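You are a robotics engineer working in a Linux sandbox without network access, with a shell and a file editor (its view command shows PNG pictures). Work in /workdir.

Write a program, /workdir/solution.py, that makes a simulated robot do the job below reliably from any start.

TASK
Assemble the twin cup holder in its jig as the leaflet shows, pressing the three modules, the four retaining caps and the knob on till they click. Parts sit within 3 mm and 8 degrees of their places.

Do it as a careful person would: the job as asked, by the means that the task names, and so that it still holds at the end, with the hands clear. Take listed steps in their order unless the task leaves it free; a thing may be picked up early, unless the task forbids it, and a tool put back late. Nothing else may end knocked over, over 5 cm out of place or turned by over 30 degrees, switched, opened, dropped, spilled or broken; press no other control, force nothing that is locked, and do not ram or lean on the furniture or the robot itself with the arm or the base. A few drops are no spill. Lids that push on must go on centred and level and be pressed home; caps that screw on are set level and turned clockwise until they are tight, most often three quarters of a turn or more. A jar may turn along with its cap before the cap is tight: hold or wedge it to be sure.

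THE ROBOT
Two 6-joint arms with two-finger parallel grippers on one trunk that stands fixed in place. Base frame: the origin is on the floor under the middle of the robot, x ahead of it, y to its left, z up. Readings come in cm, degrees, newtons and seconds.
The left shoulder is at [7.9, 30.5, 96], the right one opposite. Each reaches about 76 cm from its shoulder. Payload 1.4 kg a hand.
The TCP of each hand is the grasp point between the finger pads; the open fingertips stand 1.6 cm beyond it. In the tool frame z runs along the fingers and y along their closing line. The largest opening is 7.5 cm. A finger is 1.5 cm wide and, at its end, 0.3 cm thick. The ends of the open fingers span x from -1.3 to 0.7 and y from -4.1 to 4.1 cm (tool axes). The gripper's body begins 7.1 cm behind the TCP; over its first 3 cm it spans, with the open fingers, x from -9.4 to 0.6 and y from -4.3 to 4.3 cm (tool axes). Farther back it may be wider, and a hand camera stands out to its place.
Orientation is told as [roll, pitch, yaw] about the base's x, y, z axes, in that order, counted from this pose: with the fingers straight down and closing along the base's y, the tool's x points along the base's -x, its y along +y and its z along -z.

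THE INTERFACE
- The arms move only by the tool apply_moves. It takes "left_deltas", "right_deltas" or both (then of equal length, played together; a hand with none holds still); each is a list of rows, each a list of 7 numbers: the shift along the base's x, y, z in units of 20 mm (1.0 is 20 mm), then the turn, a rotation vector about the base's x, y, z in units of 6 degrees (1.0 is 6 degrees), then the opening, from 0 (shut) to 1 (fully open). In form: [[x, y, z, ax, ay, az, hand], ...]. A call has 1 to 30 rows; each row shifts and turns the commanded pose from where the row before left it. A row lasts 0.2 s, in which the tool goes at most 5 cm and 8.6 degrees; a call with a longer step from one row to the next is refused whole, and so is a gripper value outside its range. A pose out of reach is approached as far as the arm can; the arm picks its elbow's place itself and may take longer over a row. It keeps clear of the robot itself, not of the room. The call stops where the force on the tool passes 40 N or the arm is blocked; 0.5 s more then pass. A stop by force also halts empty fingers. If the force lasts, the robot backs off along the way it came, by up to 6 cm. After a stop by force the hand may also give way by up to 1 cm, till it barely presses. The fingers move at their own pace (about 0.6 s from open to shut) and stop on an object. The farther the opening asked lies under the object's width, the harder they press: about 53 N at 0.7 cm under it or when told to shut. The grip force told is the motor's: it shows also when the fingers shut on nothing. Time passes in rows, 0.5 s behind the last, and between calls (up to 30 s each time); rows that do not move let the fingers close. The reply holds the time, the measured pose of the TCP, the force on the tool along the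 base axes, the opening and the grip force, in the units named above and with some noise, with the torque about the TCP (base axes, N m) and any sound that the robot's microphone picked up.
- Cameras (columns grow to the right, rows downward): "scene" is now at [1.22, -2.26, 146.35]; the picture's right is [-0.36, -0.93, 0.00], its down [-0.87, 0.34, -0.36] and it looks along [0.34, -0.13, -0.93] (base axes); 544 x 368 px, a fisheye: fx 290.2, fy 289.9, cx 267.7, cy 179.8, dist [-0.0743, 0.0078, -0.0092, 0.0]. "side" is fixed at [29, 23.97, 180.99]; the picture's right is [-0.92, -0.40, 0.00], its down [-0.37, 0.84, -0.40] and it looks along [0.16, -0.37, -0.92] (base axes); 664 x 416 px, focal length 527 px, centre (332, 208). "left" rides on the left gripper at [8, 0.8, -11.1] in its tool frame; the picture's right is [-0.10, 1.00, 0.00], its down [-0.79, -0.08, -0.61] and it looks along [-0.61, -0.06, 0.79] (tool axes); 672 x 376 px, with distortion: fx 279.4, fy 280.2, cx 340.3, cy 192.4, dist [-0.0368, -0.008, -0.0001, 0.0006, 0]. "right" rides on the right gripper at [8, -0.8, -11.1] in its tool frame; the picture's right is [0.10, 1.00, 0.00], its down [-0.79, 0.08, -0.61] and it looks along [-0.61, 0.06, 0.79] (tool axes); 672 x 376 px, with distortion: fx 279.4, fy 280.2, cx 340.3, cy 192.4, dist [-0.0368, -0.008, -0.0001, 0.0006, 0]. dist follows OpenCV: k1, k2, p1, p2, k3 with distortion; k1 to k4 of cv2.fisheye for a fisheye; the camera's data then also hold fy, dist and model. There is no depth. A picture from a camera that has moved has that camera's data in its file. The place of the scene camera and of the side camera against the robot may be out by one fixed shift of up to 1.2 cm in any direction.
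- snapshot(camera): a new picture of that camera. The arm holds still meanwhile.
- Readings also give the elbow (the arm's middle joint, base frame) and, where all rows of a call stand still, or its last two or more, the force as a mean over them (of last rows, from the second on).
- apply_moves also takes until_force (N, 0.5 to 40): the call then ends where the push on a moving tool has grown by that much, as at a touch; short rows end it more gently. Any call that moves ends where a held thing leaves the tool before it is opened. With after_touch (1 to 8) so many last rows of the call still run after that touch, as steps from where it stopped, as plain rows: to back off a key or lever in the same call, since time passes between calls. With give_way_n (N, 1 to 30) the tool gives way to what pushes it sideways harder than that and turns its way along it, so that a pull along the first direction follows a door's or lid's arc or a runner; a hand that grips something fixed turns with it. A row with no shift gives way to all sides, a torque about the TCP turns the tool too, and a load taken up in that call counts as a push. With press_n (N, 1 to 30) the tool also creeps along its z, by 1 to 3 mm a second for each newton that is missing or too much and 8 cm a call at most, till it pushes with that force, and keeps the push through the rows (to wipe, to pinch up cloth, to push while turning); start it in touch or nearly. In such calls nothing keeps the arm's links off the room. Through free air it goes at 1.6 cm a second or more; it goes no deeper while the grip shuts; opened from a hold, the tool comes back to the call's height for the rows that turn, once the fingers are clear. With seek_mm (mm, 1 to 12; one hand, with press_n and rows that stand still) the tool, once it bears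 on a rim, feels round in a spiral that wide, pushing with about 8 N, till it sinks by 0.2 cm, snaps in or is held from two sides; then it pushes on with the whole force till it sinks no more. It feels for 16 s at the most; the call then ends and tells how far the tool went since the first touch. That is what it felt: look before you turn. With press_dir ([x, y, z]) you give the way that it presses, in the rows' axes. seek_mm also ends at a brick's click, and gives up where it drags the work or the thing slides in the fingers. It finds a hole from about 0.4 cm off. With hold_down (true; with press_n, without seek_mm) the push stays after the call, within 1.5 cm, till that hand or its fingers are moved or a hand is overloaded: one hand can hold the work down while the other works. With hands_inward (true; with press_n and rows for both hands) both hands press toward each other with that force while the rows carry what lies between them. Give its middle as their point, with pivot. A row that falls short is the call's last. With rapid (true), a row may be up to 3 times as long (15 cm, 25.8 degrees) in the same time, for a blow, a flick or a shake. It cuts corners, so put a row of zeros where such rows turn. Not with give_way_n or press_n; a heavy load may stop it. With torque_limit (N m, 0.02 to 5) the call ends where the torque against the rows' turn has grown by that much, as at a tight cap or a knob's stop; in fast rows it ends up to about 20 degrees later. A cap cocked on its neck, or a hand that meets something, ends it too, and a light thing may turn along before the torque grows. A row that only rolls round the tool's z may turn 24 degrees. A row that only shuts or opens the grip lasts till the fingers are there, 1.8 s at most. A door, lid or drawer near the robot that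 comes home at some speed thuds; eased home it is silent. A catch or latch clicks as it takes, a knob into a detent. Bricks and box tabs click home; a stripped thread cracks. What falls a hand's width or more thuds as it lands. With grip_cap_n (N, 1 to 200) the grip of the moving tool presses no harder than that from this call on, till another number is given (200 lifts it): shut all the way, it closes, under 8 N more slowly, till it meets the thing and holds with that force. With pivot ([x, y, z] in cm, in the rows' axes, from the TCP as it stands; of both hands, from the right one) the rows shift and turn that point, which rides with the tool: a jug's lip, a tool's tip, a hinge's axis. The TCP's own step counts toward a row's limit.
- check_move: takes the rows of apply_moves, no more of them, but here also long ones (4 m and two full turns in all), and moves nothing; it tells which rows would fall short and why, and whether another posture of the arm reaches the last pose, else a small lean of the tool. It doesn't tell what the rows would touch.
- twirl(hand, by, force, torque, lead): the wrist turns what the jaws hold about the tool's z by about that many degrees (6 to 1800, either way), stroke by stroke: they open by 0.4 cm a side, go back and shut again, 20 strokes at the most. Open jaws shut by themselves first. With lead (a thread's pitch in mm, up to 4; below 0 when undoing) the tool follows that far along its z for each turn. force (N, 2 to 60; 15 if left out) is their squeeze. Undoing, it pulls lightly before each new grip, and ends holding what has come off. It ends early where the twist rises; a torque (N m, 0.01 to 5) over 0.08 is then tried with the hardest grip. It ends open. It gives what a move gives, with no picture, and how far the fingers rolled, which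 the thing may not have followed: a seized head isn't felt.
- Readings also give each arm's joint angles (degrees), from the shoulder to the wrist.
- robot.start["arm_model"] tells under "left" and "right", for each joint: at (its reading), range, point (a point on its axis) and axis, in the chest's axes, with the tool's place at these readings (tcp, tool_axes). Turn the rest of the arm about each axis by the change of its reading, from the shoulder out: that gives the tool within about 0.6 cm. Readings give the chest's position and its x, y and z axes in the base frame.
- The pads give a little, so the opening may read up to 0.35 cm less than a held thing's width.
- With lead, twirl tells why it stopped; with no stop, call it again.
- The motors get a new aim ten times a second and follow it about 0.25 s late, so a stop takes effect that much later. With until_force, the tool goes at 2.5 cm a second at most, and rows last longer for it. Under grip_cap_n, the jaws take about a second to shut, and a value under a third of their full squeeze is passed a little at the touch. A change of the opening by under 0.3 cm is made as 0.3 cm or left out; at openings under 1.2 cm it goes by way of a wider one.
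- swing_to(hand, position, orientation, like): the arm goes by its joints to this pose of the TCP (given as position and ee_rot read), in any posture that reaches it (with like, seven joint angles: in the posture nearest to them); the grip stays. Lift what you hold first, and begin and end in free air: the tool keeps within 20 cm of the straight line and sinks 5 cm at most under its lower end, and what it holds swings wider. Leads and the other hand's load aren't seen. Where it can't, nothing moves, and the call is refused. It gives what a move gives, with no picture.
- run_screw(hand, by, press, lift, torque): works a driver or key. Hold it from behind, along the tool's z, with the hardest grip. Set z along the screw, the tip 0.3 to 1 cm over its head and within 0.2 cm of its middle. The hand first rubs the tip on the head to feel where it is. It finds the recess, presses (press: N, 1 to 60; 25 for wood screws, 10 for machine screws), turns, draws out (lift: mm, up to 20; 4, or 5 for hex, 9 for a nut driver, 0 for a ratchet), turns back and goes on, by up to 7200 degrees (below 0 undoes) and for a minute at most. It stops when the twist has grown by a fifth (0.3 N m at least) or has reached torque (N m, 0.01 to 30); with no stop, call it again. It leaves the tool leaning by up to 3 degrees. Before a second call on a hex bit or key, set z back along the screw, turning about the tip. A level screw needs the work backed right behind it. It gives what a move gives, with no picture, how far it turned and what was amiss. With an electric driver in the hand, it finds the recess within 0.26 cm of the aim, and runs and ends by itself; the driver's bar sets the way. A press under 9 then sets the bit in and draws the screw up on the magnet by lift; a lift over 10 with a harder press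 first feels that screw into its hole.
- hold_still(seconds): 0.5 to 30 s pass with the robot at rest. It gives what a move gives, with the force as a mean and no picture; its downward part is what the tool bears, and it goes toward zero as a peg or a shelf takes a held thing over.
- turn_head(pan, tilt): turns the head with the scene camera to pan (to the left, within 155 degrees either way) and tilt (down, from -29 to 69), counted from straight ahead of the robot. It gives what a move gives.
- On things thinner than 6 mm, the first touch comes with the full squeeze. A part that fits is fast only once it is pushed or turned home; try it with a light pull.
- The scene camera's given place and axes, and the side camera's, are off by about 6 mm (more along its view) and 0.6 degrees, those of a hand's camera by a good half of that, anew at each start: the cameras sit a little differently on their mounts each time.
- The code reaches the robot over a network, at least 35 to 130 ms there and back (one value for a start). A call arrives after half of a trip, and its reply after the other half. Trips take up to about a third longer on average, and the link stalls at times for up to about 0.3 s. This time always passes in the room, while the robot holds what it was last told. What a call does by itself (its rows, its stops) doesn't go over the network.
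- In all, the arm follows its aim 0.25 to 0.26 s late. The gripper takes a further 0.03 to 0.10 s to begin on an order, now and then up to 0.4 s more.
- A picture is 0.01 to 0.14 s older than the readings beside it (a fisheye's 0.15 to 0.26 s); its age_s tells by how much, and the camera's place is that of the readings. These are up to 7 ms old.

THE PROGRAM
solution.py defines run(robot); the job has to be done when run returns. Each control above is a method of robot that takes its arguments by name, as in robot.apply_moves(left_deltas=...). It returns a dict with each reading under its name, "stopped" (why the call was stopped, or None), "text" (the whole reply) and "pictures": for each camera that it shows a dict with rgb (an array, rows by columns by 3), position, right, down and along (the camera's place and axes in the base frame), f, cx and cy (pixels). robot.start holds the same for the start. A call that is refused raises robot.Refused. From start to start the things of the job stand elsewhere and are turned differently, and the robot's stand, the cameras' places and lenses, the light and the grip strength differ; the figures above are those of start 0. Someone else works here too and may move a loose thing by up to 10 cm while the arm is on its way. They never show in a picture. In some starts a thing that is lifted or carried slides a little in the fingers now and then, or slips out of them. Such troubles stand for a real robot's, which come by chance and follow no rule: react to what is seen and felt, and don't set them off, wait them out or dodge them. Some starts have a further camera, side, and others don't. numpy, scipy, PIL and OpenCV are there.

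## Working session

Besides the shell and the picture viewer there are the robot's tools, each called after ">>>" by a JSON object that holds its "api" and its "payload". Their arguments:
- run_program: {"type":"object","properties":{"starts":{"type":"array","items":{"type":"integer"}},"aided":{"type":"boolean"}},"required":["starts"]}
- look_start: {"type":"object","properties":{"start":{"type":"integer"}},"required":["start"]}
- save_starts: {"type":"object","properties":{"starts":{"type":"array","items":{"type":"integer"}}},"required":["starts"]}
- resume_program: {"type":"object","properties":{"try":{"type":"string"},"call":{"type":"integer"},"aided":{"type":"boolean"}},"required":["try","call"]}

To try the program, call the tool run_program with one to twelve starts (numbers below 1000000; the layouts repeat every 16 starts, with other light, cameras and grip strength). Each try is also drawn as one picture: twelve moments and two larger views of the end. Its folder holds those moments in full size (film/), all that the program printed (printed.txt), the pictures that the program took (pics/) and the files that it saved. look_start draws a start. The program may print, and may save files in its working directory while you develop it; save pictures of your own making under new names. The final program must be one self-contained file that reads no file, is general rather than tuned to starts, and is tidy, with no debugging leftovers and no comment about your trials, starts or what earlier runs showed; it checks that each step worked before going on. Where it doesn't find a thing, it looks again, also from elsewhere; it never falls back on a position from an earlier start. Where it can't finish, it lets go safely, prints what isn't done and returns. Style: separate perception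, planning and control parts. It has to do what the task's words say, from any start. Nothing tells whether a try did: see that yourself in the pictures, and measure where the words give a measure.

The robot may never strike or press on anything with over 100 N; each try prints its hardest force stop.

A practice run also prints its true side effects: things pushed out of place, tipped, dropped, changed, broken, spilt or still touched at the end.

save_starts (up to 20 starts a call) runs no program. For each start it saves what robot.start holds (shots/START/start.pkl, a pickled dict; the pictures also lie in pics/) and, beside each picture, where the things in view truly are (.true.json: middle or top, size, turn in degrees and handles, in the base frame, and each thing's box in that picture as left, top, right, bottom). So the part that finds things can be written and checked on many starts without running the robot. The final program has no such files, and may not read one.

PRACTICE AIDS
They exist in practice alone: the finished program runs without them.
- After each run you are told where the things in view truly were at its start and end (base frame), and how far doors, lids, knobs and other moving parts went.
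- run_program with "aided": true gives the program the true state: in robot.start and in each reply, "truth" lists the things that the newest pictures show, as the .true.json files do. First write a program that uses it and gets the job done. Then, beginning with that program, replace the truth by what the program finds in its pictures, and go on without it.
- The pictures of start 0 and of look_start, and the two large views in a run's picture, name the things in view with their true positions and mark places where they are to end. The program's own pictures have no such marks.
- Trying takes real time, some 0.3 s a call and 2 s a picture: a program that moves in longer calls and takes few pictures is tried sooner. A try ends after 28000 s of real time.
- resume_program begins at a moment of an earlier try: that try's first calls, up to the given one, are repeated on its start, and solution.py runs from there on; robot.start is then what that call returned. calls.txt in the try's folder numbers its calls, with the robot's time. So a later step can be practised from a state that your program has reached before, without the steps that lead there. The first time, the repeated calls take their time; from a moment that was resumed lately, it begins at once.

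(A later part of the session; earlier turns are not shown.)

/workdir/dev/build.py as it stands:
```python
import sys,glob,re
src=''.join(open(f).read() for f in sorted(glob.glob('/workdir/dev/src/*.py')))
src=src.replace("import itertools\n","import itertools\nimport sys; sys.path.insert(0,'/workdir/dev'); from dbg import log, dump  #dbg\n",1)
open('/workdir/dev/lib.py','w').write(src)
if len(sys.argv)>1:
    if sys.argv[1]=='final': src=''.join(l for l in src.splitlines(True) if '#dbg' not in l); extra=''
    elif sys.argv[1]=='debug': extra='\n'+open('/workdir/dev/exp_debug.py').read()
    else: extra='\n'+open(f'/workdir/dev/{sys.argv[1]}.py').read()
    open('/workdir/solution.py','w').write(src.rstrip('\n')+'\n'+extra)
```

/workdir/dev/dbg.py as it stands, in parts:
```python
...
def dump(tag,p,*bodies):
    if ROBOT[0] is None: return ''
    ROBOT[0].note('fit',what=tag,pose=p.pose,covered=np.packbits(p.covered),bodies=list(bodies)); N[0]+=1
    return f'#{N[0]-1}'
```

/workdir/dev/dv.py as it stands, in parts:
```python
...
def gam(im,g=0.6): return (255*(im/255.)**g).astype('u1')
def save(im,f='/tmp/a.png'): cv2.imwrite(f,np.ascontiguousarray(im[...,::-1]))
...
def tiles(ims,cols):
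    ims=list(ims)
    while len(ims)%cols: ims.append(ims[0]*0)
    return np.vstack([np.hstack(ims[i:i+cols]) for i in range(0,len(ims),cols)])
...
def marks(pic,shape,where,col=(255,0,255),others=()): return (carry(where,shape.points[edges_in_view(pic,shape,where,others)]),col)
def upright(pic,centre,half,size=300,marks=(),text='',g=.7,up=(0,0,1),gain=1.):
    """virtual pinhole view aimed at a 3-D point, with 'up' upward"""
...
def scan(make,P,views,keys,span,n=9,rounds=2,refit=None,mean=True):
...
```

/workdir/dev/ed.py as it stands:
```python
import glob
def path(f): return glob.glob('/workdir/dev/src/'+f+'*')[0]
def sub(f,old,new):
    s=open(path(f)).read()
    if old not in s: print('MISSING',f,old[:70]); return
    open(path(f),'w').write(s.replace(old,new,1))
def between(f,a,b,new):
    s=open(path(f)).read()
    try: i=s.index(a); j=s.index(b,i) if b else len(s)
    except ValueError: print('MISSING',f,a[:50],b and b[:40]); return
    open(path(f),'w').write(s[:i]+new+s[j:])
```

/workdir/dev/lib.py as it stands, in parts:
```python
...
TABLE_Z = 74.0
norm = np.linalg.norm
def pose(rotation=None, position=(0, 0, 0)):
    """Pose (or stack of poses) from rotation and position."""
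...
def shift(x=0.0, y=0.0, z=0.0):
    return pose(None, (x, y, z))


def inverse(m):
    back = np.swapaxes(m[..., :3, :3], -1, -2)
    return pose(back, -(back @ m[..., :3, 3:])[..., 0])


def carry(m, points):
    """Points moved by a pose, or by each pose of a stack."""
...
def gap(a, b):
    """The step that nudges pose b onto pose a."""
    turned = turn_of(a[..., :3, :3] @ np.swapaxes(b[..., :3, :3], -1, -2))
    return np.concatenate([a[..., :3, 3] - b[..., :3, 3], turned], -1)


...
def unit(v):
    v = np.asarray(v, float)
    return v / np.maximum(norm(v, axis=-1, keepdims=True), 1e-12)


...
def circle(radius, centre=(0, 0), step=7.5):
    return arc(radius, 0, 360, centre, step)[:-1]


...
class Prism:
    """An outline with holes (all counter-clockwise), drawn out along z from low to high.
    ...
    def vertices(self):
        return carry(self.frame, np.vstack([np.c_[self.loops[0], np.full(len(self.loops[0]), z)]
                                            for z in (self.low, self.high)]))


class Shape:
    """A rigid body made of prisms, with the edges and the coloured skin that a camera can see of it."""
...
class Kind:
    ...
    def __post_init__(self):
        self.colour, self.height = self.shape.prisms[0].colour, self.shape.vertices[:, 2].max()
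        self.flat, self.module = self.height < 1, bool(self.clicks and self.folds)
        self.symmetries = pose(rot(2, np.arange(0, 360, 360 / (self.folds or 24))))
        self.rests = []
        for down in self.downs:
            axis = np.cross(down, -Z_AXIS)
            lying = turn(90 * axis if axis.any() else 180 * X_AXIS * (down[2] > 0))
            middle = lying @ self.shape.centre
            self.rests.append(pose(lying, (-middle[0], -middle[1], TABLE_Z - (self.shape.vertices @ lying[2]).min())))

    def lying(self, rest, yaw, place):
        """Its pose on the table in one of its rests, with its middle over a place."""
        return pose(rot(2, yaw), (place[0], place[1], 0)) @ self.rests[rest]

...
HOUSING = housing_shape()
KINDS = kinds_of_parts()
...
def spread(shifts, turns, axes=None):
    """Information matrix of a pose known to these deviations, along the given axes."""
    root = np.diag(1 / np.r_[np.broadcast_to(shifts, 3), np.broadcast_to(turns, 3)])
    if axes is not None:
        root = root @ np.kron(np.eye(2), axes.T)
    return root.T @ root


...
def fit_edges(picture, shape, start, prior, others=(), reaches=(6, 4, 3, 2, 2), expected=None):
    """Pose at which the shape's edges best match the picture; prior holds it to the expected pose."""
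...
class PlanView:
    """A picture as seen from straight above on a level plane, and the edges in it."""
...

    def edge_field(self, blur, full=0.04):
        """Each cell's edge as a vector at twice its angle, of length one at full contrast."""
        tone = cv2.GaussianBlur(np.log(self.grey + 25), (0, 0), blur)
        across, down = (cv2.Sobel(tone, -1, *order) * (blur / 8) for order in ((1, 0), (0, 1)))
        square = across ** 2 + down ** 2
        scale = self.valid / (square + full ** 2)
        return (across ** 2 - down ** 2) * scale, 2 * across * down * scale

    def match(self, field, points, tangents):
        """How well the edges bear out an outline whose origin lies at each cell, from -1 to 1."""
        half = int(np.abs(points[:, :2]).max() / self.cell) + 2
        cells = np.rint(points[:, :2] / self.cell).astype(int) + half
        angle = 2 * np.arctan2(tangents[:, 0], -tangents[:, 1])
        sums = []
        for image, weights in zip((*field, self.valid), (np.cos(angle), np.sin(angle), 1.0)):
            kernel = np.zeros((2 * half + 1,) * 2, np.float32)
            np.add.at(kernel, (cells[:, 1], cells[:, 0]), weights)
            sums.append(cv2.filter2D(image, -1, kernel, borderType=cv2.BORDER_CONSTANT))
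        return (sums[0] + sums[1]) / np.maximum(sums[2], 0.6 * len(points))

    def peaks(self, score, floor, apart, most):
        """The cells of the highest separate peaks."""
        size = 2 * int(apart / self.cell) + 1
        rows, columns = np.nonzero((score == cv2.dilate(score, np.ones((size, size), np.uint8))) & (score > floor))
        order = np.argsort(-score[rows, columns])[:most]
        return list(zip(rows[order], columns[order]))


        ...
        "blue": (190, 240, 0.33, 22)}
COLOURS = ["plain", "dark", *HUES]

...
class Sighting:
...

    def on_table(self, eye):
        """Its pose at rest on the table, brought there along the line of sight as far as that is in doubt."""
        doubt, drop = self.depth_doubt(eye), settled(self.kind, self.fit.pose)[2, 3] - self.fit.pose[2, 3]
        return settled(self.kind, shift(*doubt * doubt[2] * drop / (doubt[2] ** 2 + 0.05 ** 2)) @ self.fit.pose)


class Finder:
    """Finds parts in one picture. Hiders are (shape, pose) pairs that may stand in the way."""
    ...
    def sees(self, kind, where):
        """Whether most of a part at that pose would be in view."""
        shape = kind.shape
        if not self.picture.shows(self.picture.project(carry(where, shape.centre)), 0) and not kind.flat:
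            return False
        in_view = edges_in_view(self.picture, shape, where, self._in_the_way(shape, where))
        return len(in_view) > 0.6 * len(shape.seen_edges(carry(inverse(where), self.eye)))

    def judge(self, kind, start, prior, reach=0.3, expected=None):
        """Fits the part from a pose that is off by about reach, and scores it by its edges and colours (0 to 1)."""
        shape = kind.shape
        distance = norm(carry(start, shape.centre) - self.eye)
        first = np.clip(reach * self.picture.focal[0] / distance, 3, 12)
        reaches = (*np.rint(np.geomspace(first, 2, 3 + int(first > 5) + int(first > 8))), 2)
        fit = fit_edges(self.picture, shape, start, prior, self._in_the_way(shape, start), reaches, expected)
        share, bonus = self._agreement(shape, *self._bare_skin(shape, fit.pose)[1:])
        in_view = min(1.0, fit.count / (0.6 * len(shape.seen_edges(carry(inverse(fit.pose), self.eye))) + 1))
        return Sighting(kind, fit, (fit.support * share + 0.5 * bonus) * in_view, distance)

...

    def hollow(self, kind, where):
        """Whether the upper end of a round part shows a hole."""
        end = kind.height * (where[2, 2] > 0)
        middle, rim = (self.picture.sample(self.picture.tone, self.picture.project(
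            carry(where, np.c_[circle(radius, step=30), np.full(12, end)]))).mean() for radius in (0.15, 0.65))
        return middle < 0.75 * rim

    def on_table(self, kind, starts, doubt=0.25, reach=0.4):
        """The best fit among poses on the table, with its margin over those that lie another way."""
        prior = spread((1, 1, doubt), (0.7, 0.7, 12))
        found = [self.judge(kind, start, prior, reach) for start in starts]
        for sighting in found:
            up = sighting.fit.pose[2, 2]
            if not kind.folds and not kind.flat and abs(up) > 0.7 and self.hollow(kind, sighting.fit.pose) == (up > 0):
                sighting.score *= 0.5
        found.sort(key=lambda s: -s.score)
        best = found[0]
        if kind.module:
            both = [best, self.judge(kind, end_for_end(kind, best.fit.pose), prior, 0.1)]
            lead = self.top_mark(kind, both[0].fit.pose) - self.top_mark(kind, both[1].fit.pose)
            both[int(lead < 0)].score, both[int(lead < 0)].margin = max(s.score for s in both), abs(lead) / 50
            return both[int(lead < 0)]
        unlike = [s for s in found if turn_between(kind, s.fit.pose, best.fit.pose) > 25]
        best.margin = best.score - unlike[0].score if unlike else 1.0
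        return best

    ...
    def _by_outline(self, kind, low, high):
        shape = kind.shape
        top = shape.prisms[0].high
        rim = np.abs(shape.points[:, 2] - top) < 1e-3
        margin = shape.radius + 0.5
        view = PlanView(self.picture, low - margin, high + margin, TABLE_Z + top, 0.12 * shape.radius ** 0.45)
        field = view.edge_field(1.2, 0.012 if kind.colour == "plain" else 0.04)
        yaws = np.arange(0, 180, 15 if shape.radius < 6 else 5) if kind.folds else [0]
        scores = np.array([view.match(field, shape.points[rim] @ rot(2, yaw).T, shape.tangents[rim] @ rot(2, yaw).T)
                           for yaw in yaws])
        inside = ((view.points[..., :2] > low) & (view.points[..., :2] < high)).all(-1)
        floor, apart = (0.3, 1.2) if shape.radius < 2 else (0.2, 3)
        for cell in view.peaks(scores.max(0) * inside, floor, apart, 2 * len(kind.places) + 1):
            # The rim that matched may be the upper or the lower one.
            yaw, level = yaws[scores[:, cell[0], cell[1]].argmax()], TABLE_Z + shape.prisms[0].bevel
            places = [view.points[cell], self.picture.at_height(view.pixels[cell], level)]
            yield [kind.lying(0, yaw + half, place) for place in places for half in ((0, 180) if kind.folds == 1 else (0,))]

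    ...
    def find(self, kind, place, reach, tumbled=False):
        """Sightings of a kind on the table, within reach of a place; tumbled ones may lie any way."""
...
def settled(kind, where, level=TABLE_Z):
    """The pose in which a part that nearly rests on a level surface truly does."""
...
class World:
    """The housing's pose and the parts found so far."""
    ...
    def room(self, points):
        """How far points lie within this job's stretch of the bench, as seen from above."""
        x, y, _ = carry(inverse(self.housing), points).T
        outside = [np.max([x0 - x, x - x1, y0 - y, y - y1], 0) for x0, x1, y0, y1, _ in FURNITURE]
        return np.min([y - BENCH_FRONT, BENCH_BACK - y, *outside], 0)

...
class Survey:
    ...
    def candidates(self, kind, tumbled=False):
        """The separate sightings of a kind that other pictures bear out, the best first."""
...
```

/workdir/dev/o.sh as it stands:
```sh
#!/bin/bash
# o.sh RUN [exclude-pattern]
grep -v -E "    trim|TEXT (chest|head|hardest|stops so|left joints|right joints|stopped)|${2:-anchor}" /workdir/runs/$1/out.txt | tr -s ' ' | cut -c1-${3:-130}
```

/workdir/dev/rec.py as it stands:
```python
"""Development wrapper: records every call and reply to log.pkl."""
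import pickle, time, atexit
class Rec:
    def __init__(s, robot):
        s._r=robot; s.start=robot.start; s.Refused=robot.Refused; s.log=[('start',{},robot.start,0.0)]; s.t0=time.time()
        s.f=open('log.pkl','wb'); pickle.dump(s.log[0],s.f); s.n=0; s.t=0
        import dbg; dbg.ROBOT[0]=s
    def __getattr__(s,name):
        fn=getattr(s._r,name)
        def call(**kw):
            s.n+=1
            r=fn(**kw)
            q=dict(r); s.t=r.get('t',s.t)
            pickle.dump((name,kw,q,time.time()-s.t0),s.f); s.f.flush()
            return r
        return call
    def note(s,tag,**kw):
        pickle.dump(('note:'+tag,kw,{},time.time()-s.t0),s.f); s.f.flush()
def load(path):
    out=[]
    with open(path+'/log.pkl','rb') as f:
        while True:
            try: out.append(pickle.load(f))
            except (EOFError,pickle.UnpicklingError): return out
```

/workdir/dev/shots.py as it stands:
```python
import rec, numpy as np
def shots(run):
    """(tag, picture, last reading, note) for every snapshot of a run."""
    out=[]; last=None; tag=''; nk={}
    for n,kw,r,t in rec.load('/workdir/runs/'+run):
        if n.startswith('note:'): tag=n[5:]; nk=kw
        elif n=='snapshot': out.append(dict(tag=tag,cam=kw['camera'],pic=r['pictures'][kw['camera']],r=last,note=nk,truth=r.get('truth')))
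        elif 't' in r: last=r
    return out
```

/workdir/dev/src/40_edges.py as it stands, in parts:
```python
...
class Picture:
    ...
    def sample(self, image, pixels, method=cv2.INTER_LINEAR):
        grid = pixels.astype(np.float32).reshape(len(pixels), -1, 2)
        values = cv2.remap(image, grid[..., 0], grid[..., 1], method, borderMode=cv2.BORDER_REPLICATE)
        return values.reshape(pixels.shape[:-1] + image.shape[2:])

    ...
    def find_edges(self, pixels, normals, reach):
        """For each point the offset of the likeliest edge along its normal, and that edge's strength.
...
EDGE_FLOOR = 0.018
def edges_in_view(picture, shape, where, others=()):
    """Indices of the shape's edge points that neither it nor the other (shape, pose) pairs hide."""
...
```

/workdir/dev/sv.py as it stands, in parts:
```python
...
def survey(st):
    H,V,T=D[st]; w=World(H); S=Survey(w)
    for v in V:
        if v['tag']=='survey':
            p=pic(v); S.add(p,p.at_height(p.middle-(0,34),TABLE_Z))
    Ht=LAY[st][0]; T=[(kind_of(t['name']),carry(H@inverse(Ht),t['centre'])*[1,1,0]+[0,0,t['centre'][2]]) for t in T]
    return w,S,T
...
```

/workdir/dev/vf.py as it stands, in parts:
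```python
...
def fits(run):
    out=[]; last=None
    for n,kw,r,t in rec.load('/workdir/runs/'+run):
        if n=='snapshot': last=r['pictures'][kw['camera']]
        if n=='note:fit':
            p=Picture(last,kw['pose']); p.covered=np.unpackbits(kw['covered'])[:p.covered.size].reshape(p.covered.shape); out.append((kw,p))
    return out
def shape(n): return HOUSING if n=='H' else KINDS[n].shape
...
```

View /tmp/a.png

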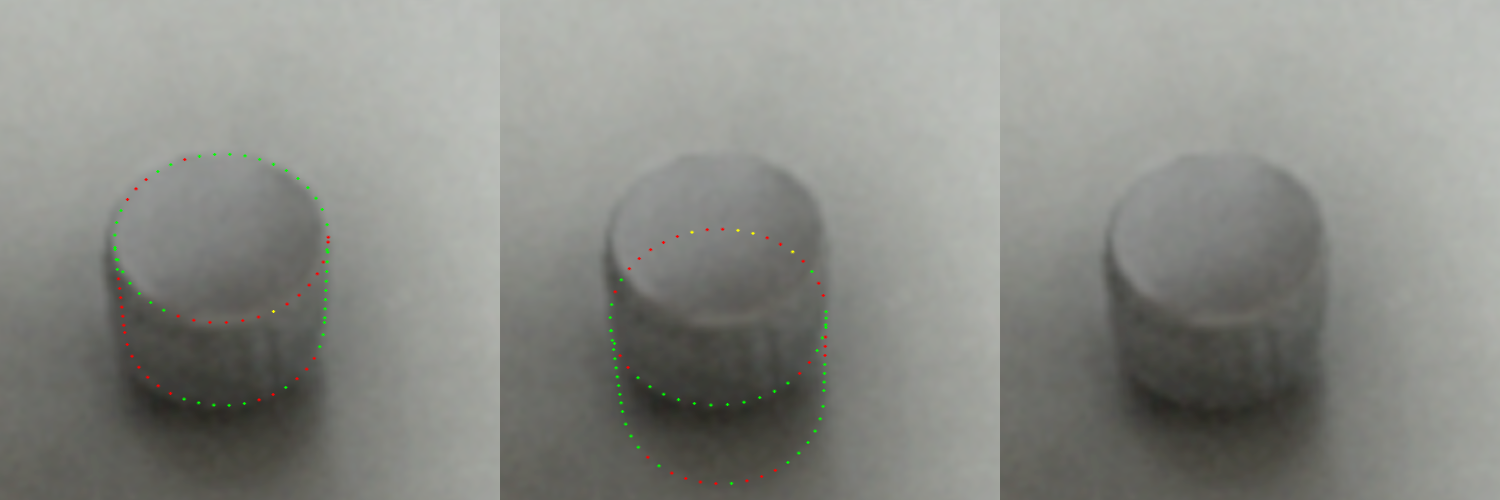

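```bash
cd /workdir/dev; python - <<'E'
from dv import *
import json,glob
for f in glob.glob('/workdir/shots/*/pics/*.true.json')[:40]:
    d=json.load(open(f)); T=d if isinstance(d,list) else d.get('things',d)
    k=[t for t in T if 'knob' in t['name'] or 'cap' in t['name']]
    if len(k)>1: print(k[0]);print(k[-1]); break
lay=pickle.load(open('lay.pkl','rb'))
for st,(H,P) in (lay.items() if isinstance(lay,dict) else enumerate(lay)):
    w=World(H); r=[(w.room(np.array(c)),k) for k,c,y,s in P]; print(st,*[f'{a:.1f}{b[:8]}' for a,b in sorted(r)[:2]],end=' | ')
from vf import *
F=fits('018_start10'); print(len(F),[(i,kw['what']) for i,(kw,p) in enumerate(F) if kw['bodies'][0][0]=='knob'])
E
ls /workdir/runs | tr '\n' ' '
```

```text
{'name': 'silver dimmer knob', 'centre': [70.2, -29.6, 74.7], 'size': [2.1, 2.1, 1.5], 'yaw': 156.0, 'tilt': 0, 'foot_top_z': [74.0, 75.5], 'box': [238, 140, 247, 149]}
{'name': 'white retaining cap', 'centre': [35.2, -4.0, 74.6], 'size': [1.6, 1.6, 1.2], 'yaw': 125.0, 'tilt': 0, 'foot_top_z': [74.0, 75.2]}
0 3.2cap 3.4knob | 1 2.1finger 4.8finger | 2 3.3finger 4.5mat | 3 3.7cap 4.0lamp | 4 4.2charger 5.3finger | 5 4.5mat 4.9finger | 6 1.7finger 4.3finger | 7 3.6finger 5.8finger | 8 3.9cap 4.2finger | 9 2.1finger 4.7cap | 10 3.9cap 5.1finger | 11 2.6finger 2.6cap | 12 4.1finger 4.4cap | 13 2.7finger 3.3charger | 14 5.6dimmer 6.5lamp | 15 5.2finger 5.5lamp | 98 [(80, 'locate'), (81, 'held'), (83, 'held'), (85, 'held'), (87, 'held'), (89, 'held'), (91, 'placed'), (94, 'placed'), (97, 'placed')]
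002_start0 003_start0 004_start0 005_start0 006_start0 007_start0 008_start1 008_start2 008_start6 009_start1 009_start2 010_start2 011_start2 012_start0 012_start10 013_start0 013_start10 014_start0 014_start10 015_start0 015_start10 016_start0 016_start1 016_start2 016_start3 016_start4 016_start5 016_start6 016_start7 017_start0 017_start10 017_start12 017_start5 017_start6 017_start8 018_start0 018_start1 018_start10 018_start2 018_start6 018_start8 
```

```bash
cd /workdir/dev; python - <<'E'
from sv import *
from vf import fits
ims=[]
F=fits('018_start10')
for i in (81,83,91,97):
    kw,p=F[i]; w=kw['bodies'][0][1]; ims.append(upright(p,w[:3,3]+[0,0,.75],3,300,g=.6))
K=KINDS['knob']
for st in (0,2,3,4,5,6,7):
    w,S,T=survey(st); s=S.candidates(K)[0]
    fs=sorted((f for f,_ in S.views if f.sees(K,s.fit.pose)),key=lambda f:norm(f.eye-s.middle))
    ims.append(upright(fs[0].picture,s.middle,2.2,300,g=.6,text=f'{st} {norm(fs[0].eye-s.middle):.0f} {s.score:.2f}'))
w,S,T=survey(1); c=[c for n,c in T if n=='knob']; print(c, carry(inverse(w.housing),c[0]) if c else '')
if c:
    fs=sorted((f for f,_ in S.views if f.sees(K,K.lying(0,0,c[0]))),key=lambda f:norm(f.eye-c[0])); ims.append(upright(fs[0].picture,c[0],4,300,g=.6,text='1'))
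save(tiles(ims,4))
E
```

```text
[array([ 50.97, -40.49,  74.7 ])] [31.48  1.7  -5.3 ]
```

View /tmp/a.png

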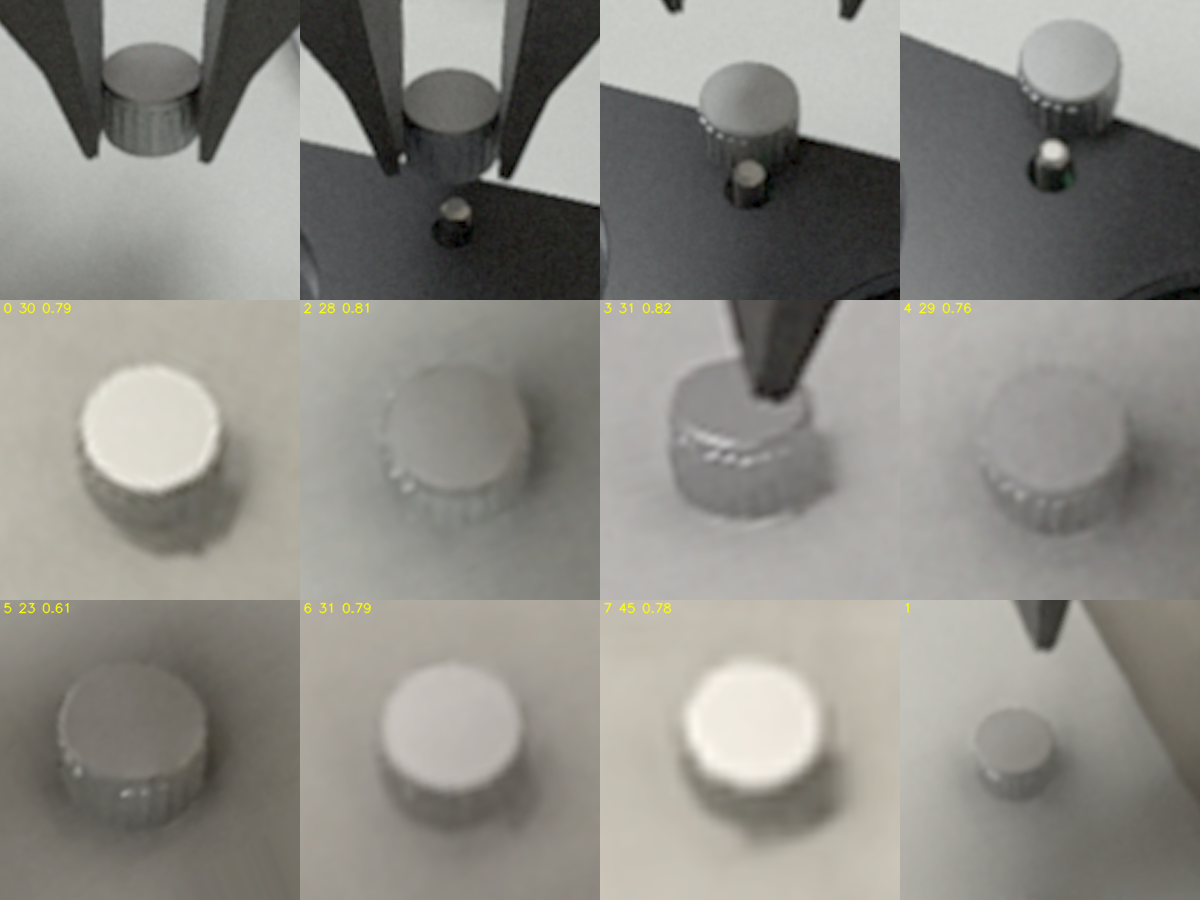

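```bash
cd /workdir/dev; cat > t2.py <<'E'
from sv import *
from vf import fits
import lib
def make(P): return Shape(Prism(circle(P['rt']),0.12,1.5,'plain',spacing=.15),Prism(circle(P['R']),0,P['zc'],'plain',bevel=P['b'],spacing=.15))
K=KINDS['knob']; V=[]
F=fits('018_start10'); kw,p=F[80]; V.append((p,shift(.47,1.16,.14)@kw['bodies'][0][1]))
for st in (0,2,3,4,5,6,7):
    w,S,T=survey(st); s=S.candidates(K)[0]
    for f in sorted((f for f,_ in S.views if f.sees(K,s.fit.pose)),key=lambda f:norm(f.eye-s.middle))[:2]:
        t=f.judge(K,s.fit.pose,spread((1,1,.2),(.5,.5,5)),.8)
        if t.score>.6 and t.distance<36: V.append((f.picture,settled(K,t.fit.pose)))
print(len(V))
def refit(sh,V): return [(p,fit_edges(p,sh,w,spread((1,1,.1),(.3,.3,5)),(),(3,2,2)).pose) for p,w in V]
P=dict(rt=.96,R=1.04,zc=1.33,b=.1)
V=refit(make(P),V)
P,V=scan(make,P,V,['rt','R','zc','b'],dict(rt=.08,R=.08,zc=.12,b=.08),rounds=3,refit=refit)
for sh in (K.shape,make(P)): print(np.array([fit_edges(p,sh,w,spread((1,1,.1),(.3,.3,5)),(),(3,2,2)).support for p,w in V]))
pickle.dump([(p,w) for p,w in V],open('/tmp/knobv.pkl','wb'))
sh=make(P); save(tiles([upright(p,carry(w,sh.centre),1.8,300,[marks(p,sh,w)]) for p,w in V[:8]],4))
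E
python t2.py
```

```text
12
{'rt': 1.013, 'R': 1.036, 'zc': 1.45, 'b': 0.02}
{'rt': 1.012, 'R': 1.037, 'zc': 1.444, 'b': 0.05}
{'rt': 1.013, 'R': 1.035, 'zc': 1.484, 'b': 0.063}
[0.59 0.75 0.76 0.79 0.87 0.79 0.81 0.72 0.75 0.65 0.81 0.68]
[0.61 0.74 0.75 0.8  0.9  0.72 0.79 0.74 0.8  0.77 0.8  0.73]
```

View /tmp/a.png

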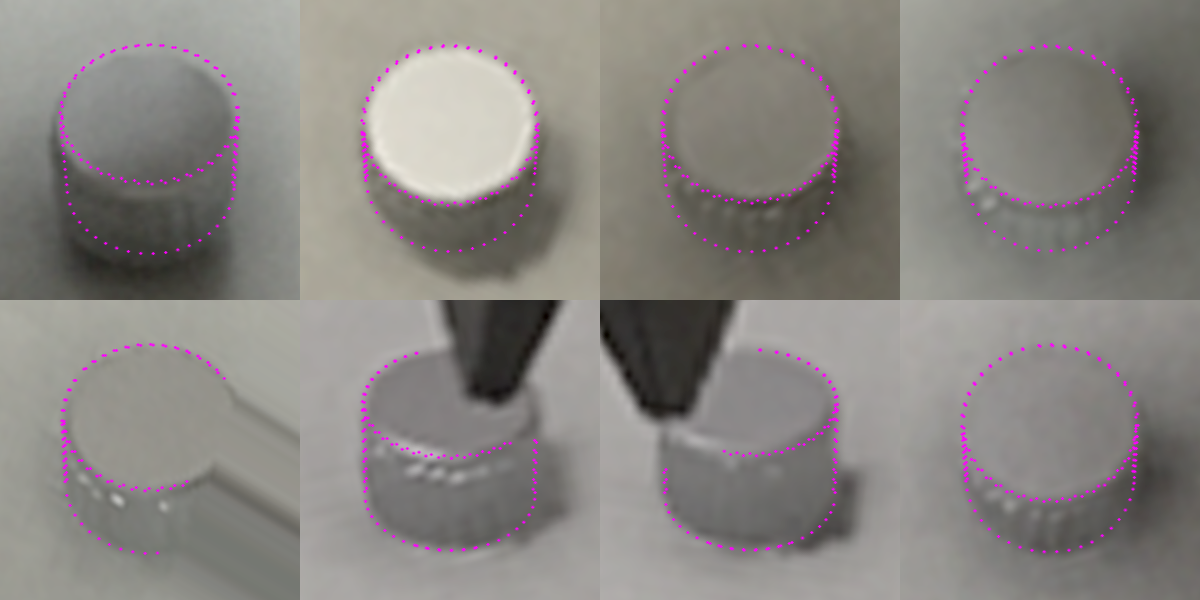

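```bash
cd /workdir/dev; cat > t1.py <<'E'
from vf import *
F=fits('018_start10'); kw,p=F[80]; K=KINDS['knob']; w=kw['bodies'][0][1]
f=Finder(p); true=settled(K,shift(.47,1.16,.14)@w)
R=[]
for dx in np.arange(-.4,.41,.1):
  for dy in np.arange(-.4,.41,.1):
    s=f.judge(K,shift(dx,dy,0)@true,spread((1,1,.25),(.7,.7,12)),.1); R.append((s.score,gap(s.fit.pose,true),s))
R.sort(key=lambda r:-r[0])
for r in R[:40:5]: print(round(r[0],2),r[1])
for s in f.find(K,true[:3,3],3): print('find',s.score,gap(s.fit.pose,true))
for st in f._by_outline(K,true[:2,3]-3,true[:2,3]+3): print([gap(x,true)[:3] for x in st])
b=R[0][2]; print(b.distance, carry(inverse(p.pose),b.middle))
save(tiles([upright(p,carry(true,K.shape.centre),2.,500,[marks(p,K.shape,b.fit.pose)]),upright(p,carry(true,K.shape.centre),2.,500)],2))
E
python t1.py
```

```text
0.64 [-0.41 -0.55  0.28 -0.12  0.34 13.99]
0.59 [-0.35 -0.46  0.13  0.24  0.06 -7.16]
0.58 [-0.34 -0.44  0.11  0.33 -0.04 -3.02]
0.51 [-0.39 -0.55  0.27  0.1   0.25 -5.18]
0.32 [-0.25 -0.1   0.06 -0.14 -0.42  1.17]
0.3 [-0.23 -0.1   0.   -0.1  -0.31  1.72]
0.27 [-0.26 -0.07  0.1  -0.02 -0.38  2.71]
0.26 [ 0.03 -0.16 -0.11  0.12 -0.   -0.25]
find 0.5949367088607594 [-0.48 -1.2  -0.08  0.09 -0.36  4.42]
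[array([-0.63, -2.23,  0.  ]), array([-0.52, -1.33,  0.  ])]
17.146232946439603 [-0.28 -4.68 16.17]
```

View /tmp/a.png

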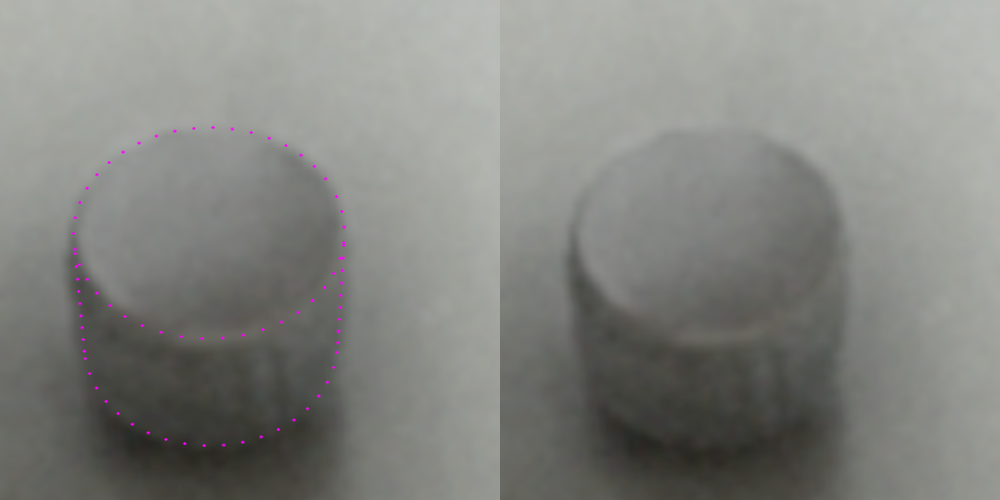

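```bash
cd /workdir/dev; python - <<'E'
from ed import *
between('45','    def edge_field','    def match','''    def edge_field(self, blur, full=0.04, sharp=False):
        """Each cell's edge as a vector at twice its angle, of length one at full contrast.

        If only sharp edges are wanted, an edge counts by how much it stands out of the shading about it.
        """
        tone = cv2.GaussianBlur(np.log(self.grey + 25), (0, 0), blur)
        across, down = (cv2.Sobel(tone, -1, *order) * (blur / 8) for order in ((1, 0), (0, 1)))
        size = np.hypot(across, down) + 1e-6
        own = size - sharp * cv2.morphologyEx(size, cv2.MORPH_OPEN, cv2.getStructuringElement(cv2.MORPH_ELLIPSE, (7, 7)))
        scale = self.valid * own ** 2 / (own ** 2 + full ** 2) / size ** 2
        return (across ** 2 - down ** 2) * scale, 2 * across * down * scale

''')
sub('47','''        view = PlanView(self.picture, low - margin, high + margin, TABLE_Z + top, 0.12 * shape.radius ** 0.45)
        field = view.edge_field(1.2, 0.012 if kind.colour == "plain" else 0.04)''','''        cell = shape.radius ** 0.45 * np.clip(norm(np.r_[(low + high) / 2, TABLE_Z] - self.eye) / 300, 0.06, 0.12)
        view = PlanView(self.picture, low - margin, high + margin, TABLE_Z + top, cell)
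        field = view.edge_field(1.2, *((FULL, True) if kind.colour == "plain" else ()))''')
sub('47','floor, apart = (0.3, 1.2) if','floor, apart = (FLOOR, APART) if')
sub('47','for cell in view.peaks(scores.max(0) * inside, floor, apart, 2 * len(kind.places) + 1):','for cell in view.peaks(scores.max(0) * inside, floor, apart, 2 * len(kind.places) + 2):')
sub('47','COLOURS = [','FULL, FLOOR, APART = 0.008, 0.25, 0.6\nCOLOURS = [')
sub('58','> -1.5]','> -0.3]')
E
python build.py; cat > t3.py <<'E'
from sv import *
from vf import fits
import lib
K=KINDS['knob']
F=fits('018_start10'); kw,p=F[80]; V=[(p,settled(K,shift(.15,.75,0)@kw['bodies'][0][1]))]+pickle.load(open('/tmp/knobv.pkl','rb'))[1:]
w,S,T=survey(1); c=np.array([50.97,-40.49,74.7]); 
for f in sorted((f for f,_ in S.views if f.sees(K,K.lying(0,0,c))),key=lambda f:norm(f.eye-c))[:2]: V.append((f.picture,K.lying(0,0,c)))
shape=K.shape; top=1.5; rim=np.abs(shape.points[:,2]-top)<1e-3
for full,sharp in ((.012,0),(.012,1),(.008,1),(.005,1),(.003,1)):
    out=[]
    for p,w in V:
        cell=shape.radius**.45*np.clip(norm(w[:3,3]-p.pose[:3,3])/300,.06,.12)
        view=PlanView(p,w[:2,3]-8,w[:2,3]+8,TABLE_Z+top,cell); sc=view.match(view.edge_field(1.2,full,sharp),shape.points[rim],shape.tangents[rim])
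        pk=view.peaks(sc,0,.6,30); d=[norm(view.points[k][:2]-w[:2,3]) for k in pk]; r=int(np.argmin(d)) if len(out)<len(V)-2 else next((i for i,x in enumerate(d) if x<1.5),0)
        out.append(f'{r}:{sc[pk[r]]:.2f}/{sc[pk[r==0 and 1 or 0]]:.2f}'.replace('0.','.')+('!' if d[r]>.5 else ''))
    print(full,sharp,*out)
E
python t3.py
```

```text
0.012 0 3:.60/.74 0:.96/.62 3:.51/.60 2:.47/.57 0:.73/.43 1:.67/.67 2:.58/.75 1:.50/.68 0:.64/.62 0:.71/.60 0:.93/.59 0:.97/.51 1:.51/.69! 1:.67/.74!
0.012 1 1:.58/.59 0:.96/.63 3:.47/.53 1:.38/.47 0:.64/.37 0:.62/.58 1:.56/.70 1:.47/.64 0:.61/.42 0:.64/.53 0:.91/.46 0:.96/.41 1:.51/.61! 1:.66/.67!
0.008 1 0:.61/.60 0:.97/.65 2:.51/.56 1:.41/.48 0:.71/.42 0:.66/.60 1:.58/.72 1:.51/.66 0:.67/.50 0:.68/.55 0:.94/.47 0:.97/.42 1:.52/.66! 1:.69/.71!
0.005 1 0:.64/.60 0:.97/.66 2:.54/.57 1:.43/.52 0:.76/.45 0:.68/.62 1:.59/.73 1:.54/.67 0:.71/.56 0:.72/.57 0:.96/.48 0:.98/.43 1:.51/.68! 1:.71/.75!
0.003 1 0:.65/.61 0:.97/.66 3:.55/.58 1:.45/.54 0:.80/.45 0:.69/.62 1:.60/.73 1:.56/.67 0:.73/.61 0:.74/.59 0:.97/.48 0:.98/.43 1:.51/.70! 1:.71/.78!
```

```bash
cd /workdir/dev; python - <<'E'
from ed import *
sub('47','*((FULL, True) if','*((0.006, True) if')
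sub('47','FULL, FLOOR, APART = 0.008, 0.25, 0.6\n','')
sub('47','(FLOOR, APART) if','(0.3, 0.6) if')
sub('47','2 * len(kind.places) + 2):','2 * len(kind.places) + 3):')
between('47','    def hollow','    def on_table','''    def end_agrees(self, kind, where):
        """How well the end of a small round part that faces the camera looks as it should: blank, or with a hole."""
        picture, radius = self.picture, kind.shape.vertices[:, 0].max()
        toward = unit(self.eye - where[:3, 3])
        facing = where[:3, 2] @ toward
        if abs(facing) < 0.3:
            return 0.5
        middle = carry(where, (0, 0, kind.height * (facing > 0)))
        across = unit(np.cross(where[:3, 2], toward))
        pixels, normals = picture.normals(middle + np.outer(np.linspace(-0.4, 0.4, 5) * radius, across), across)
        reach = 0.6 * radius * abs(facing) * picture.focal[0] / norm(self.eye - middle)
        blank = (picture.find_edges(pixels, normals, max(round(reach - 0.5), 1))[1] < 1.5 * EDGE_FLOOR).mean()
        return blank if facing > 0 else 1 - blank

''')
sub('47','''        for sighting in found:
            up = sighting.fit.pose[2, 2]
            if not kind.folds and not kind.flat and abs(up) > 0.7 and self.hollow(kind, sighting.fit.pose) == (up > 0):
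                sighting.score *= 0.5
''','')
sub('47','''        return Sighting(kind, fit, (fit.support * share + 0.5 * bonus) * in_view, distance)''','''        if kind.stud:
            share *= 0.6 + 0.4 * self.end_agrees(kind, fit.pose)
        return Sighting(kind, fit, (fit.support * share + 0.5 * bonus) * in_view, distance)''')
sub('30','''        self.flat, self.module = self.height < 1, bool(self.clicks and self.folds)
''','''        self.flat = self.height < 1
        self.module, self.stud = self.clicks and self.folds > 0, self.clicks and not self.folds
''')
E
python build.py; sed -i 's/,f.hollow(K,s.fit.pose)//' t1.py; python t1.py | tail -8; (python sv.py 0,1,2,3 knob,cap,ring > /tmp/n1.txt & python sv.py 4,5,6,7 knob,cap,ring > /tmp/n2.txt; wait); cat /tmp/n1.txt /tmp/n2.txt
```

```text
0.31 [-0.46 -0.03 -0.11 -0.02  0.12 -1.02]
0.3 [-0.3   0.05  0.07 -0.01 -0.24  1.44]
0.27 [-0.26 -0.07  0.1  -0.02 -0.38  2.71]
0.22 [-0.   -0.2   0.07  0.02  0.   -1.5 ]
find 0.48300000000000004 [ -0.4   -0.55   0.28  -0.01   0.03 -11.63]
[array([-0.3 , -0.36,  0.  ]), array([-0.14,  0.74,  0.  ])]
[array([-0.56, -2.03,  0.  ]), array([-0.44, -1.1 ,  0.  ])]
17.146232946439603 [-0.28 -4.68 16.17]
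start 0
 knob 2.3s 0.75[0.9] 0.47(22,-15) 0.43(26,5)  | cap 4.4s 0.90(21,-11) 0.90(30,16) 0.89[0.9] 0.87(18,7) 0.51(24,26) 0.50(4,29)  | ring 3.5s 0.95[1.0] 0.90[1.0] 0.50(6,18) 0.44(-6,17)  |
start 1
 knob 2.6s 0.79[1.0] 0.38(-11,12) 0.37(0,11)  | cap 4.5s 0.92(29,-3) 0.88(7,-15) 0.86(4,-9) 0.79[0.7] 0.48(14,-14) 0.48(-1,11)  | ring 4.1s 0.96[2.4] 0.90[1.4] 0.47(-6,16) 0.45(5,16)  |
start 2
 knob 2.4s 0.81[1.0] 0.50(17,29) 0.43(-13,15)  | cap 3.9s 0.90[0.8] 0.89(17,-15) 0.86(17,3) 0.84(11,-13) 0.53(-6,2) 0.47x(30,-2)  | ring 3.3s 0.91[1.2] 0.90[1.0] 0.52(-7,19) 0.46(4,19)  |
start 3
 knob 2.5s 0.83[1.9] 0.57(30,3) 0.46(-1,10)  | cap 5.0s 0.88[2.0] 0.88[1.4] 0.85(24,5) 0.85(18,7) 0.52(4,25) 0.51x(17,20)  | ring 4.6s 0.97[1.4] 0.88[1.9] 0.59(-7,15) 0.53(4,16)  |
start 4
 knob 2.5s 0.76[2.4] 0.41(5,19) 0.41(21,-11)  | cap 4.2s 0.89(-6,-9) 0.88[2.4] 0.87(21,-11) 0.82[2.4] 0.57(8,29) 0.50x(29,-1)  | ring 3.3s 0.97[1.4] 0.91[1.7] 0.52(-2,18) 0.48(9,15)  |
start 5
 knob 2.3s 0.60[1.0] 0.39(-0,14) 0.38(4,24)  | cap 4.4s 0.89[0.8] 0.87(29,-6) 0.87(21,-15) 0.81(25,-10) 0.53(16,28) 0.49x(18,7)  | ring 3.3s 0.97[1.1] 0.93[1.0] 0.54(-7,20) 0.50(5,20)  |
start 6
 knob 3.0s 0.78[0.8] 0.53(3,28) 0.43(20,26)  | cap 4.9s 0.89[0.8] 0.85[0.9] 0.85(27,-6) 0.84(4,-13) 0.49(16,27) 0.49(-29,22)  | ring 3.9s 0.96[1.0] 0.92[1.0] 0.50(-4,16) 0.43(7,16)  |
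start 7
 knob 1.7s 0.78[0.9] 0.43(-1,14) 0.40(-8,26)  | cap 3.4s 0.88(-3,-10) 0.85[0.9] 0.59x(11,-10) 0.54(-7,26) 0.45x(-5,26) 0.44(-9,24)  | ring 4.1s 0.94[0.9] 0.52(-3,20) 0.49[0.8] 0.35(7,9)  |
```

```bash
cd /workdir/dev; cat > t4.py <<'E'
from vf import *
F=fits('018_start10'); kw,p=F[80]; K=KINDS['knob']; w=kw['bodies'][0][1]
V=[(p,Finder(p).find(K,w[:3,3],3)[0].fit.pose),(p,w),(p,shift(-.1,-.9,0)@w)]+pickle.load(open('/tmp/knobv.pkl','rb'))[1:]
for p,where in V:
    radius=1.01; eye=p.pose[:3,3]; toward=unit(eye-where[:3,3]); facing=where[:3,2]@toward
    middle=carry(where,(0,0,1.5)); across=unit(np.cross(where[:3,2],toward))
    px,n=p.normals(middle+np.outer(np.linspace(-.4,.4,5)*radius,across),across); reach=.6*radius*abs(facing)*p.focal[0]/norm(eye-middle)
    print(round(reach,1),p.find_edges(px,n,max(round(reach-.5),1))[1]*100, p.sample(p.tone,px).mean().round())
E
python t4.py
```

```text
8.4 [1.63 1.98 2.45 3.75 1.95] 96.0
8.8 [ 6.99 15.76 12.72  9.02  6.67] 62.0
9.3 [7.97 5.34 8.12 5.38 5.46] 30.0
5.2 [0.48 0.67 0.36 0.44 0.3 ] 194.0
5.2 [1.75 0.92 1.29 1.29 1.59] 91.0
5.6 [1.22 1.22 1.04 1.06 1.3 ] 89.0
4.8 [0.5  0.41 0.25 0.27 0.42] 115.0
3.6 [ 0.93  0.42  2.29 24.85 56.86] 84.0
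3.5 [0.55 0.47 0.38 1.24 1.47] 106.0
5.4 [0.64 1.44 1.16 0.72 1.31] 105.0
4.8 [0.85 1.07 0.73 0.68 0.64] 100.0
6.5 [0.88 0.52 1.27 1.38 1.18] 65.0
5.1 [0.68 0.71 0.86 0.66 0.58] 149.0
4.6 [0.29 0.47 0.63 0.32 0.54] 201.0
```

```bash
cd /workdir/dev; python - <<'E'
from ed import *
sub('47','< 1.5 * EDGE_FLOOR).mean()','< 2.3 * EDGE_FLOOR).mean()')
E
python build.py; cat > t5.py <<'E'
from vf import *
import glob,collections
R=collections.defaultdict(list)
for run in sorted(glob.glob('/workdir/runs/018*'))+sorted(glob.glob('/workdir/runs/017*')):
    run=run.split('/')[-1]; F=fits(run); H=None
    for i,(kw,p) in enumerate(F):
        n,w=kw['bodies'][0]
        if n=='H': H=w
        if kw['what'] in('held','placed','locate'):
            s=Finder(p,[(HOUSING,H)]).judge(KINDS[n],w,spread(.05,.3),.1); R[kw['what'],n].append((s.score,s.fit.support))
for k,v in sorted(R.items()): v=np.array(v); print(k,len(v),'score',np.percentile(v[:,0],[0,10,50,100]),'sup',np.percentile(v[:,1],[0,10,50,100]))
E
python t5.py
```

```text
('held', 'bezel') 5 score [0.08 0.1  0.14 0.29] sup [0.38 0.38 0.39 0.43]
('held', 'charger') 32 score [0.2  0.21 0.35 0.99] sup [0.5  0.57 0.73 0.99]
('held', 'dimmer') 61 score [0.02 0.1  0.41 0.91] sup [0.49 0.64 0.76 0.92]
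('held', 'grip finger') 13 score [0.08 0.18 0.69 0.91] sup [0.5  0.64 0.81 0.88]
('held', 'knob') 5 score [0.11 0.11 0.15 0.22] sup [0.23 0.23 0.3  0.31]
('held', 'lamp') 48 score [0.15 0.35 0.5  0.77] sup [0.47 0.81 0.96 1.  ]
('held', 'ring') 3 score [0.52 0.53 0.59 0.6 ] sup [0.52 0.53 0.59 0.6 ]
('locate', 'bezel') 2 score [0.57 0.57 0.6  0.63] sup [0.59 0.59 0.62 0.66]
('locate', 'charger') 10 score [0.61 0.62 0.76 0.94] sup [0.74 0.8  0.84 0.94]
('locate', 'dimmer') 37 score [0.39 0.66 0.85 1.02] sup [0.52 0.67 0.84 0.98]
('locate', 'grip finger') 8 score [-0.17  0.21  0.82  0.89] sup [0.05 0.33 0.84 0.95]
('locate', 'knob') 1 score [0.34 0.34 0.34 0.34] sup [0.56 0.56 0.56 0.56]
('locate', 'lamp') 18 score [0.04 0.6  0.95 1.  ] sup [0.04 0.71 0.96 1.  ]
('locate', 'mat') 3 score [0.84 0.84 0.85 0.87] sup [0.85 0.85 0.85 0.87]
('locate', 'ring') 1 score [0.89 0.89 0.89 0.89] sup [0.89 0.89 0.89 0.89]
('placed', 'bezel') 1 score [0.23 0.23 0.23 0.23] sup [0.72 0.72 0.72 0.72]
('placed', 'charger') 6 score [0.46 0.5  0.64 0.67] sup [0.77 0.8  0.84 0.9 ]
('placed', 'dimmer') 6 score [0.63 0.65 0.68 0.82] sup [0.76 0.78 0.84 0.93]
('placed', 'grip finger') 3 score [0.88 0.88 0.88 0.97] sup [0.81 0.82 0.84 0.94]
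('placed', 'knob') 3 score [0.18 0.19 0.24 0.25] sup [0.3  0.32 0.4  0.41]
('placed', 'lamp') 10 score [0.62 0.65 0.74 0.99] sup [0.77 0.78 0.85 1.  ]
('placed', 'ring') 1 score [0.84 0.84 0.84 0.84] sup [0.84 0.84 0.84 0.84]
```

```bash
cd /workdir/dev; cat > t6.py <<'E'
from vf import *
F=fits(sys.argv[1]); ims=[]
print([(i,kw['what']) for i,(kw,p) in enumerate(F) if kw['bodies'][0][0]=='bezel'])
def sup(p,shape,w,k=1.):
    i=edges_in_view(p,shape,w); P=carry(w,shape.points[i]); px,n=p.normals(P,shape.tangents[i]@w[:3,:3].T); o,st=p.find_edges(px,n,2)
    good=(abs(o)<.7)&(st>EDGE_FLOOR); weak=(abs(o)<.7)&~good
    im=cv2.resize(gam(p.rgb,.55),None,fx=k,fy=k,interpolation=cv2.INTER_CUBIC)
    for m,c in ((good,(0,255,0)),(weak,(255,255,0)),(~good&~weak,(255,0,0))):
        for u in px[m]: cv2.circle(im,(int((u[0]+.5)*k*8-4),int((u[1]+.5)*k*8-4)),6,c,-1,cv2.LINE_AA,3)
    return im
for i in map(int,sys.argv[2].split(',')):
    kw,p=F[i]; n,w=kw['bodies'][0]; ims.append(sup(p,shape(n),w,float(sys.argv[3])))
save(tiles(ims,2 if len(ims)>1 else 1))
E
python t6.py 018_start10 0 1; ./o.sh 018_start10 | grep -n -A28 "plan bezel" | head -60
```

```text
[(67, 'locate'), (68, 'held'), (70, 'held'), (72, 'held'), (74, 'held'), (76, 'held'), (78, 'placed'), (79, 'anchor'), (82, 'anchor'), (84, 'anchor'), (86, 'anchor'), (88, 'anchor'), (90, 'anchor'), (92, 'anchor'), (93, 'anchor'), (95, 'anchor'), (96, 'anchor')]
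151:322 plan bezel right lean 11 11 cost 11.47 place 0 .00 pad [.00 -5.51 .63]
152-328 locate bezel #67 A .58 .10 .09 [-.01 -.02 -.09 .07 -.23 -.02]
153-334 at [-.07 -.02 .01 -.07 .41 -.18]
154-335 grip .75 .86
155-337 held #68 .29 .39 422 [-.01 .12 -.20 -2.31 .01 .24]
156-341 held #70 .15 .40 420 [-.03 .01 -.03 -.16 -.04 .05]
157-350 hover [.09 .03 .26]
158-353 touch [.10 -.12 -.14]
159-357 stir [.12 -.12 -.15]
160-361 stir [.08 -.14 -.16]
161-362 held #72 .17 .44 421 [.08 .03 -.15 -1.57 .35 -.56]
162-362 seen [-.12 -.15 -.06]
163-362 ATTEMPT bezel 0 False False
164-364 held #74 .14 .46 423 [.00 .00 .01 -.03 -.20 .23]
165-372 hover [-.00 .06 .32]
166-374 touch [.04 -.11 -.36]
167-378 stir [.03 -.15 -.72]
168-380 sunk [.06 .01 -1.87]
169-380 held #76 .09 .46 423 [-.03 .00 -.07 -.37 -.17 -.29]
170-380 seen [.09 .03 -1.68]
171-380 ATTEMPT bezel 1 True True
172-385 placed #78 .23 .73 463 [.05 .01 .03 .15 .21 .18]
173-385 DONE bezel
174-385 STATE 245 cpu 30.54
175-385 plan knob right lean 15 15 cost .18 place 0 .00 pad [.00 .00 .85]
176-392 locate knob #80 A .68 1.00 .30 [-.47 -1.16 -.14 .19 -.52 .00]
177-398 at [.30 -.18 .19 -.05 -.38 -.22]
178-399 grip 1.98 2.10
179-401 held #81 .29 .32 44 [.29 -.01 .19 -.01 -.01 .00]
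```

```bash
cd /workdir/dev; python t6.py 018_start10 67,68,70,78 1.35 >/dev/null
```

```text
(no output)
```

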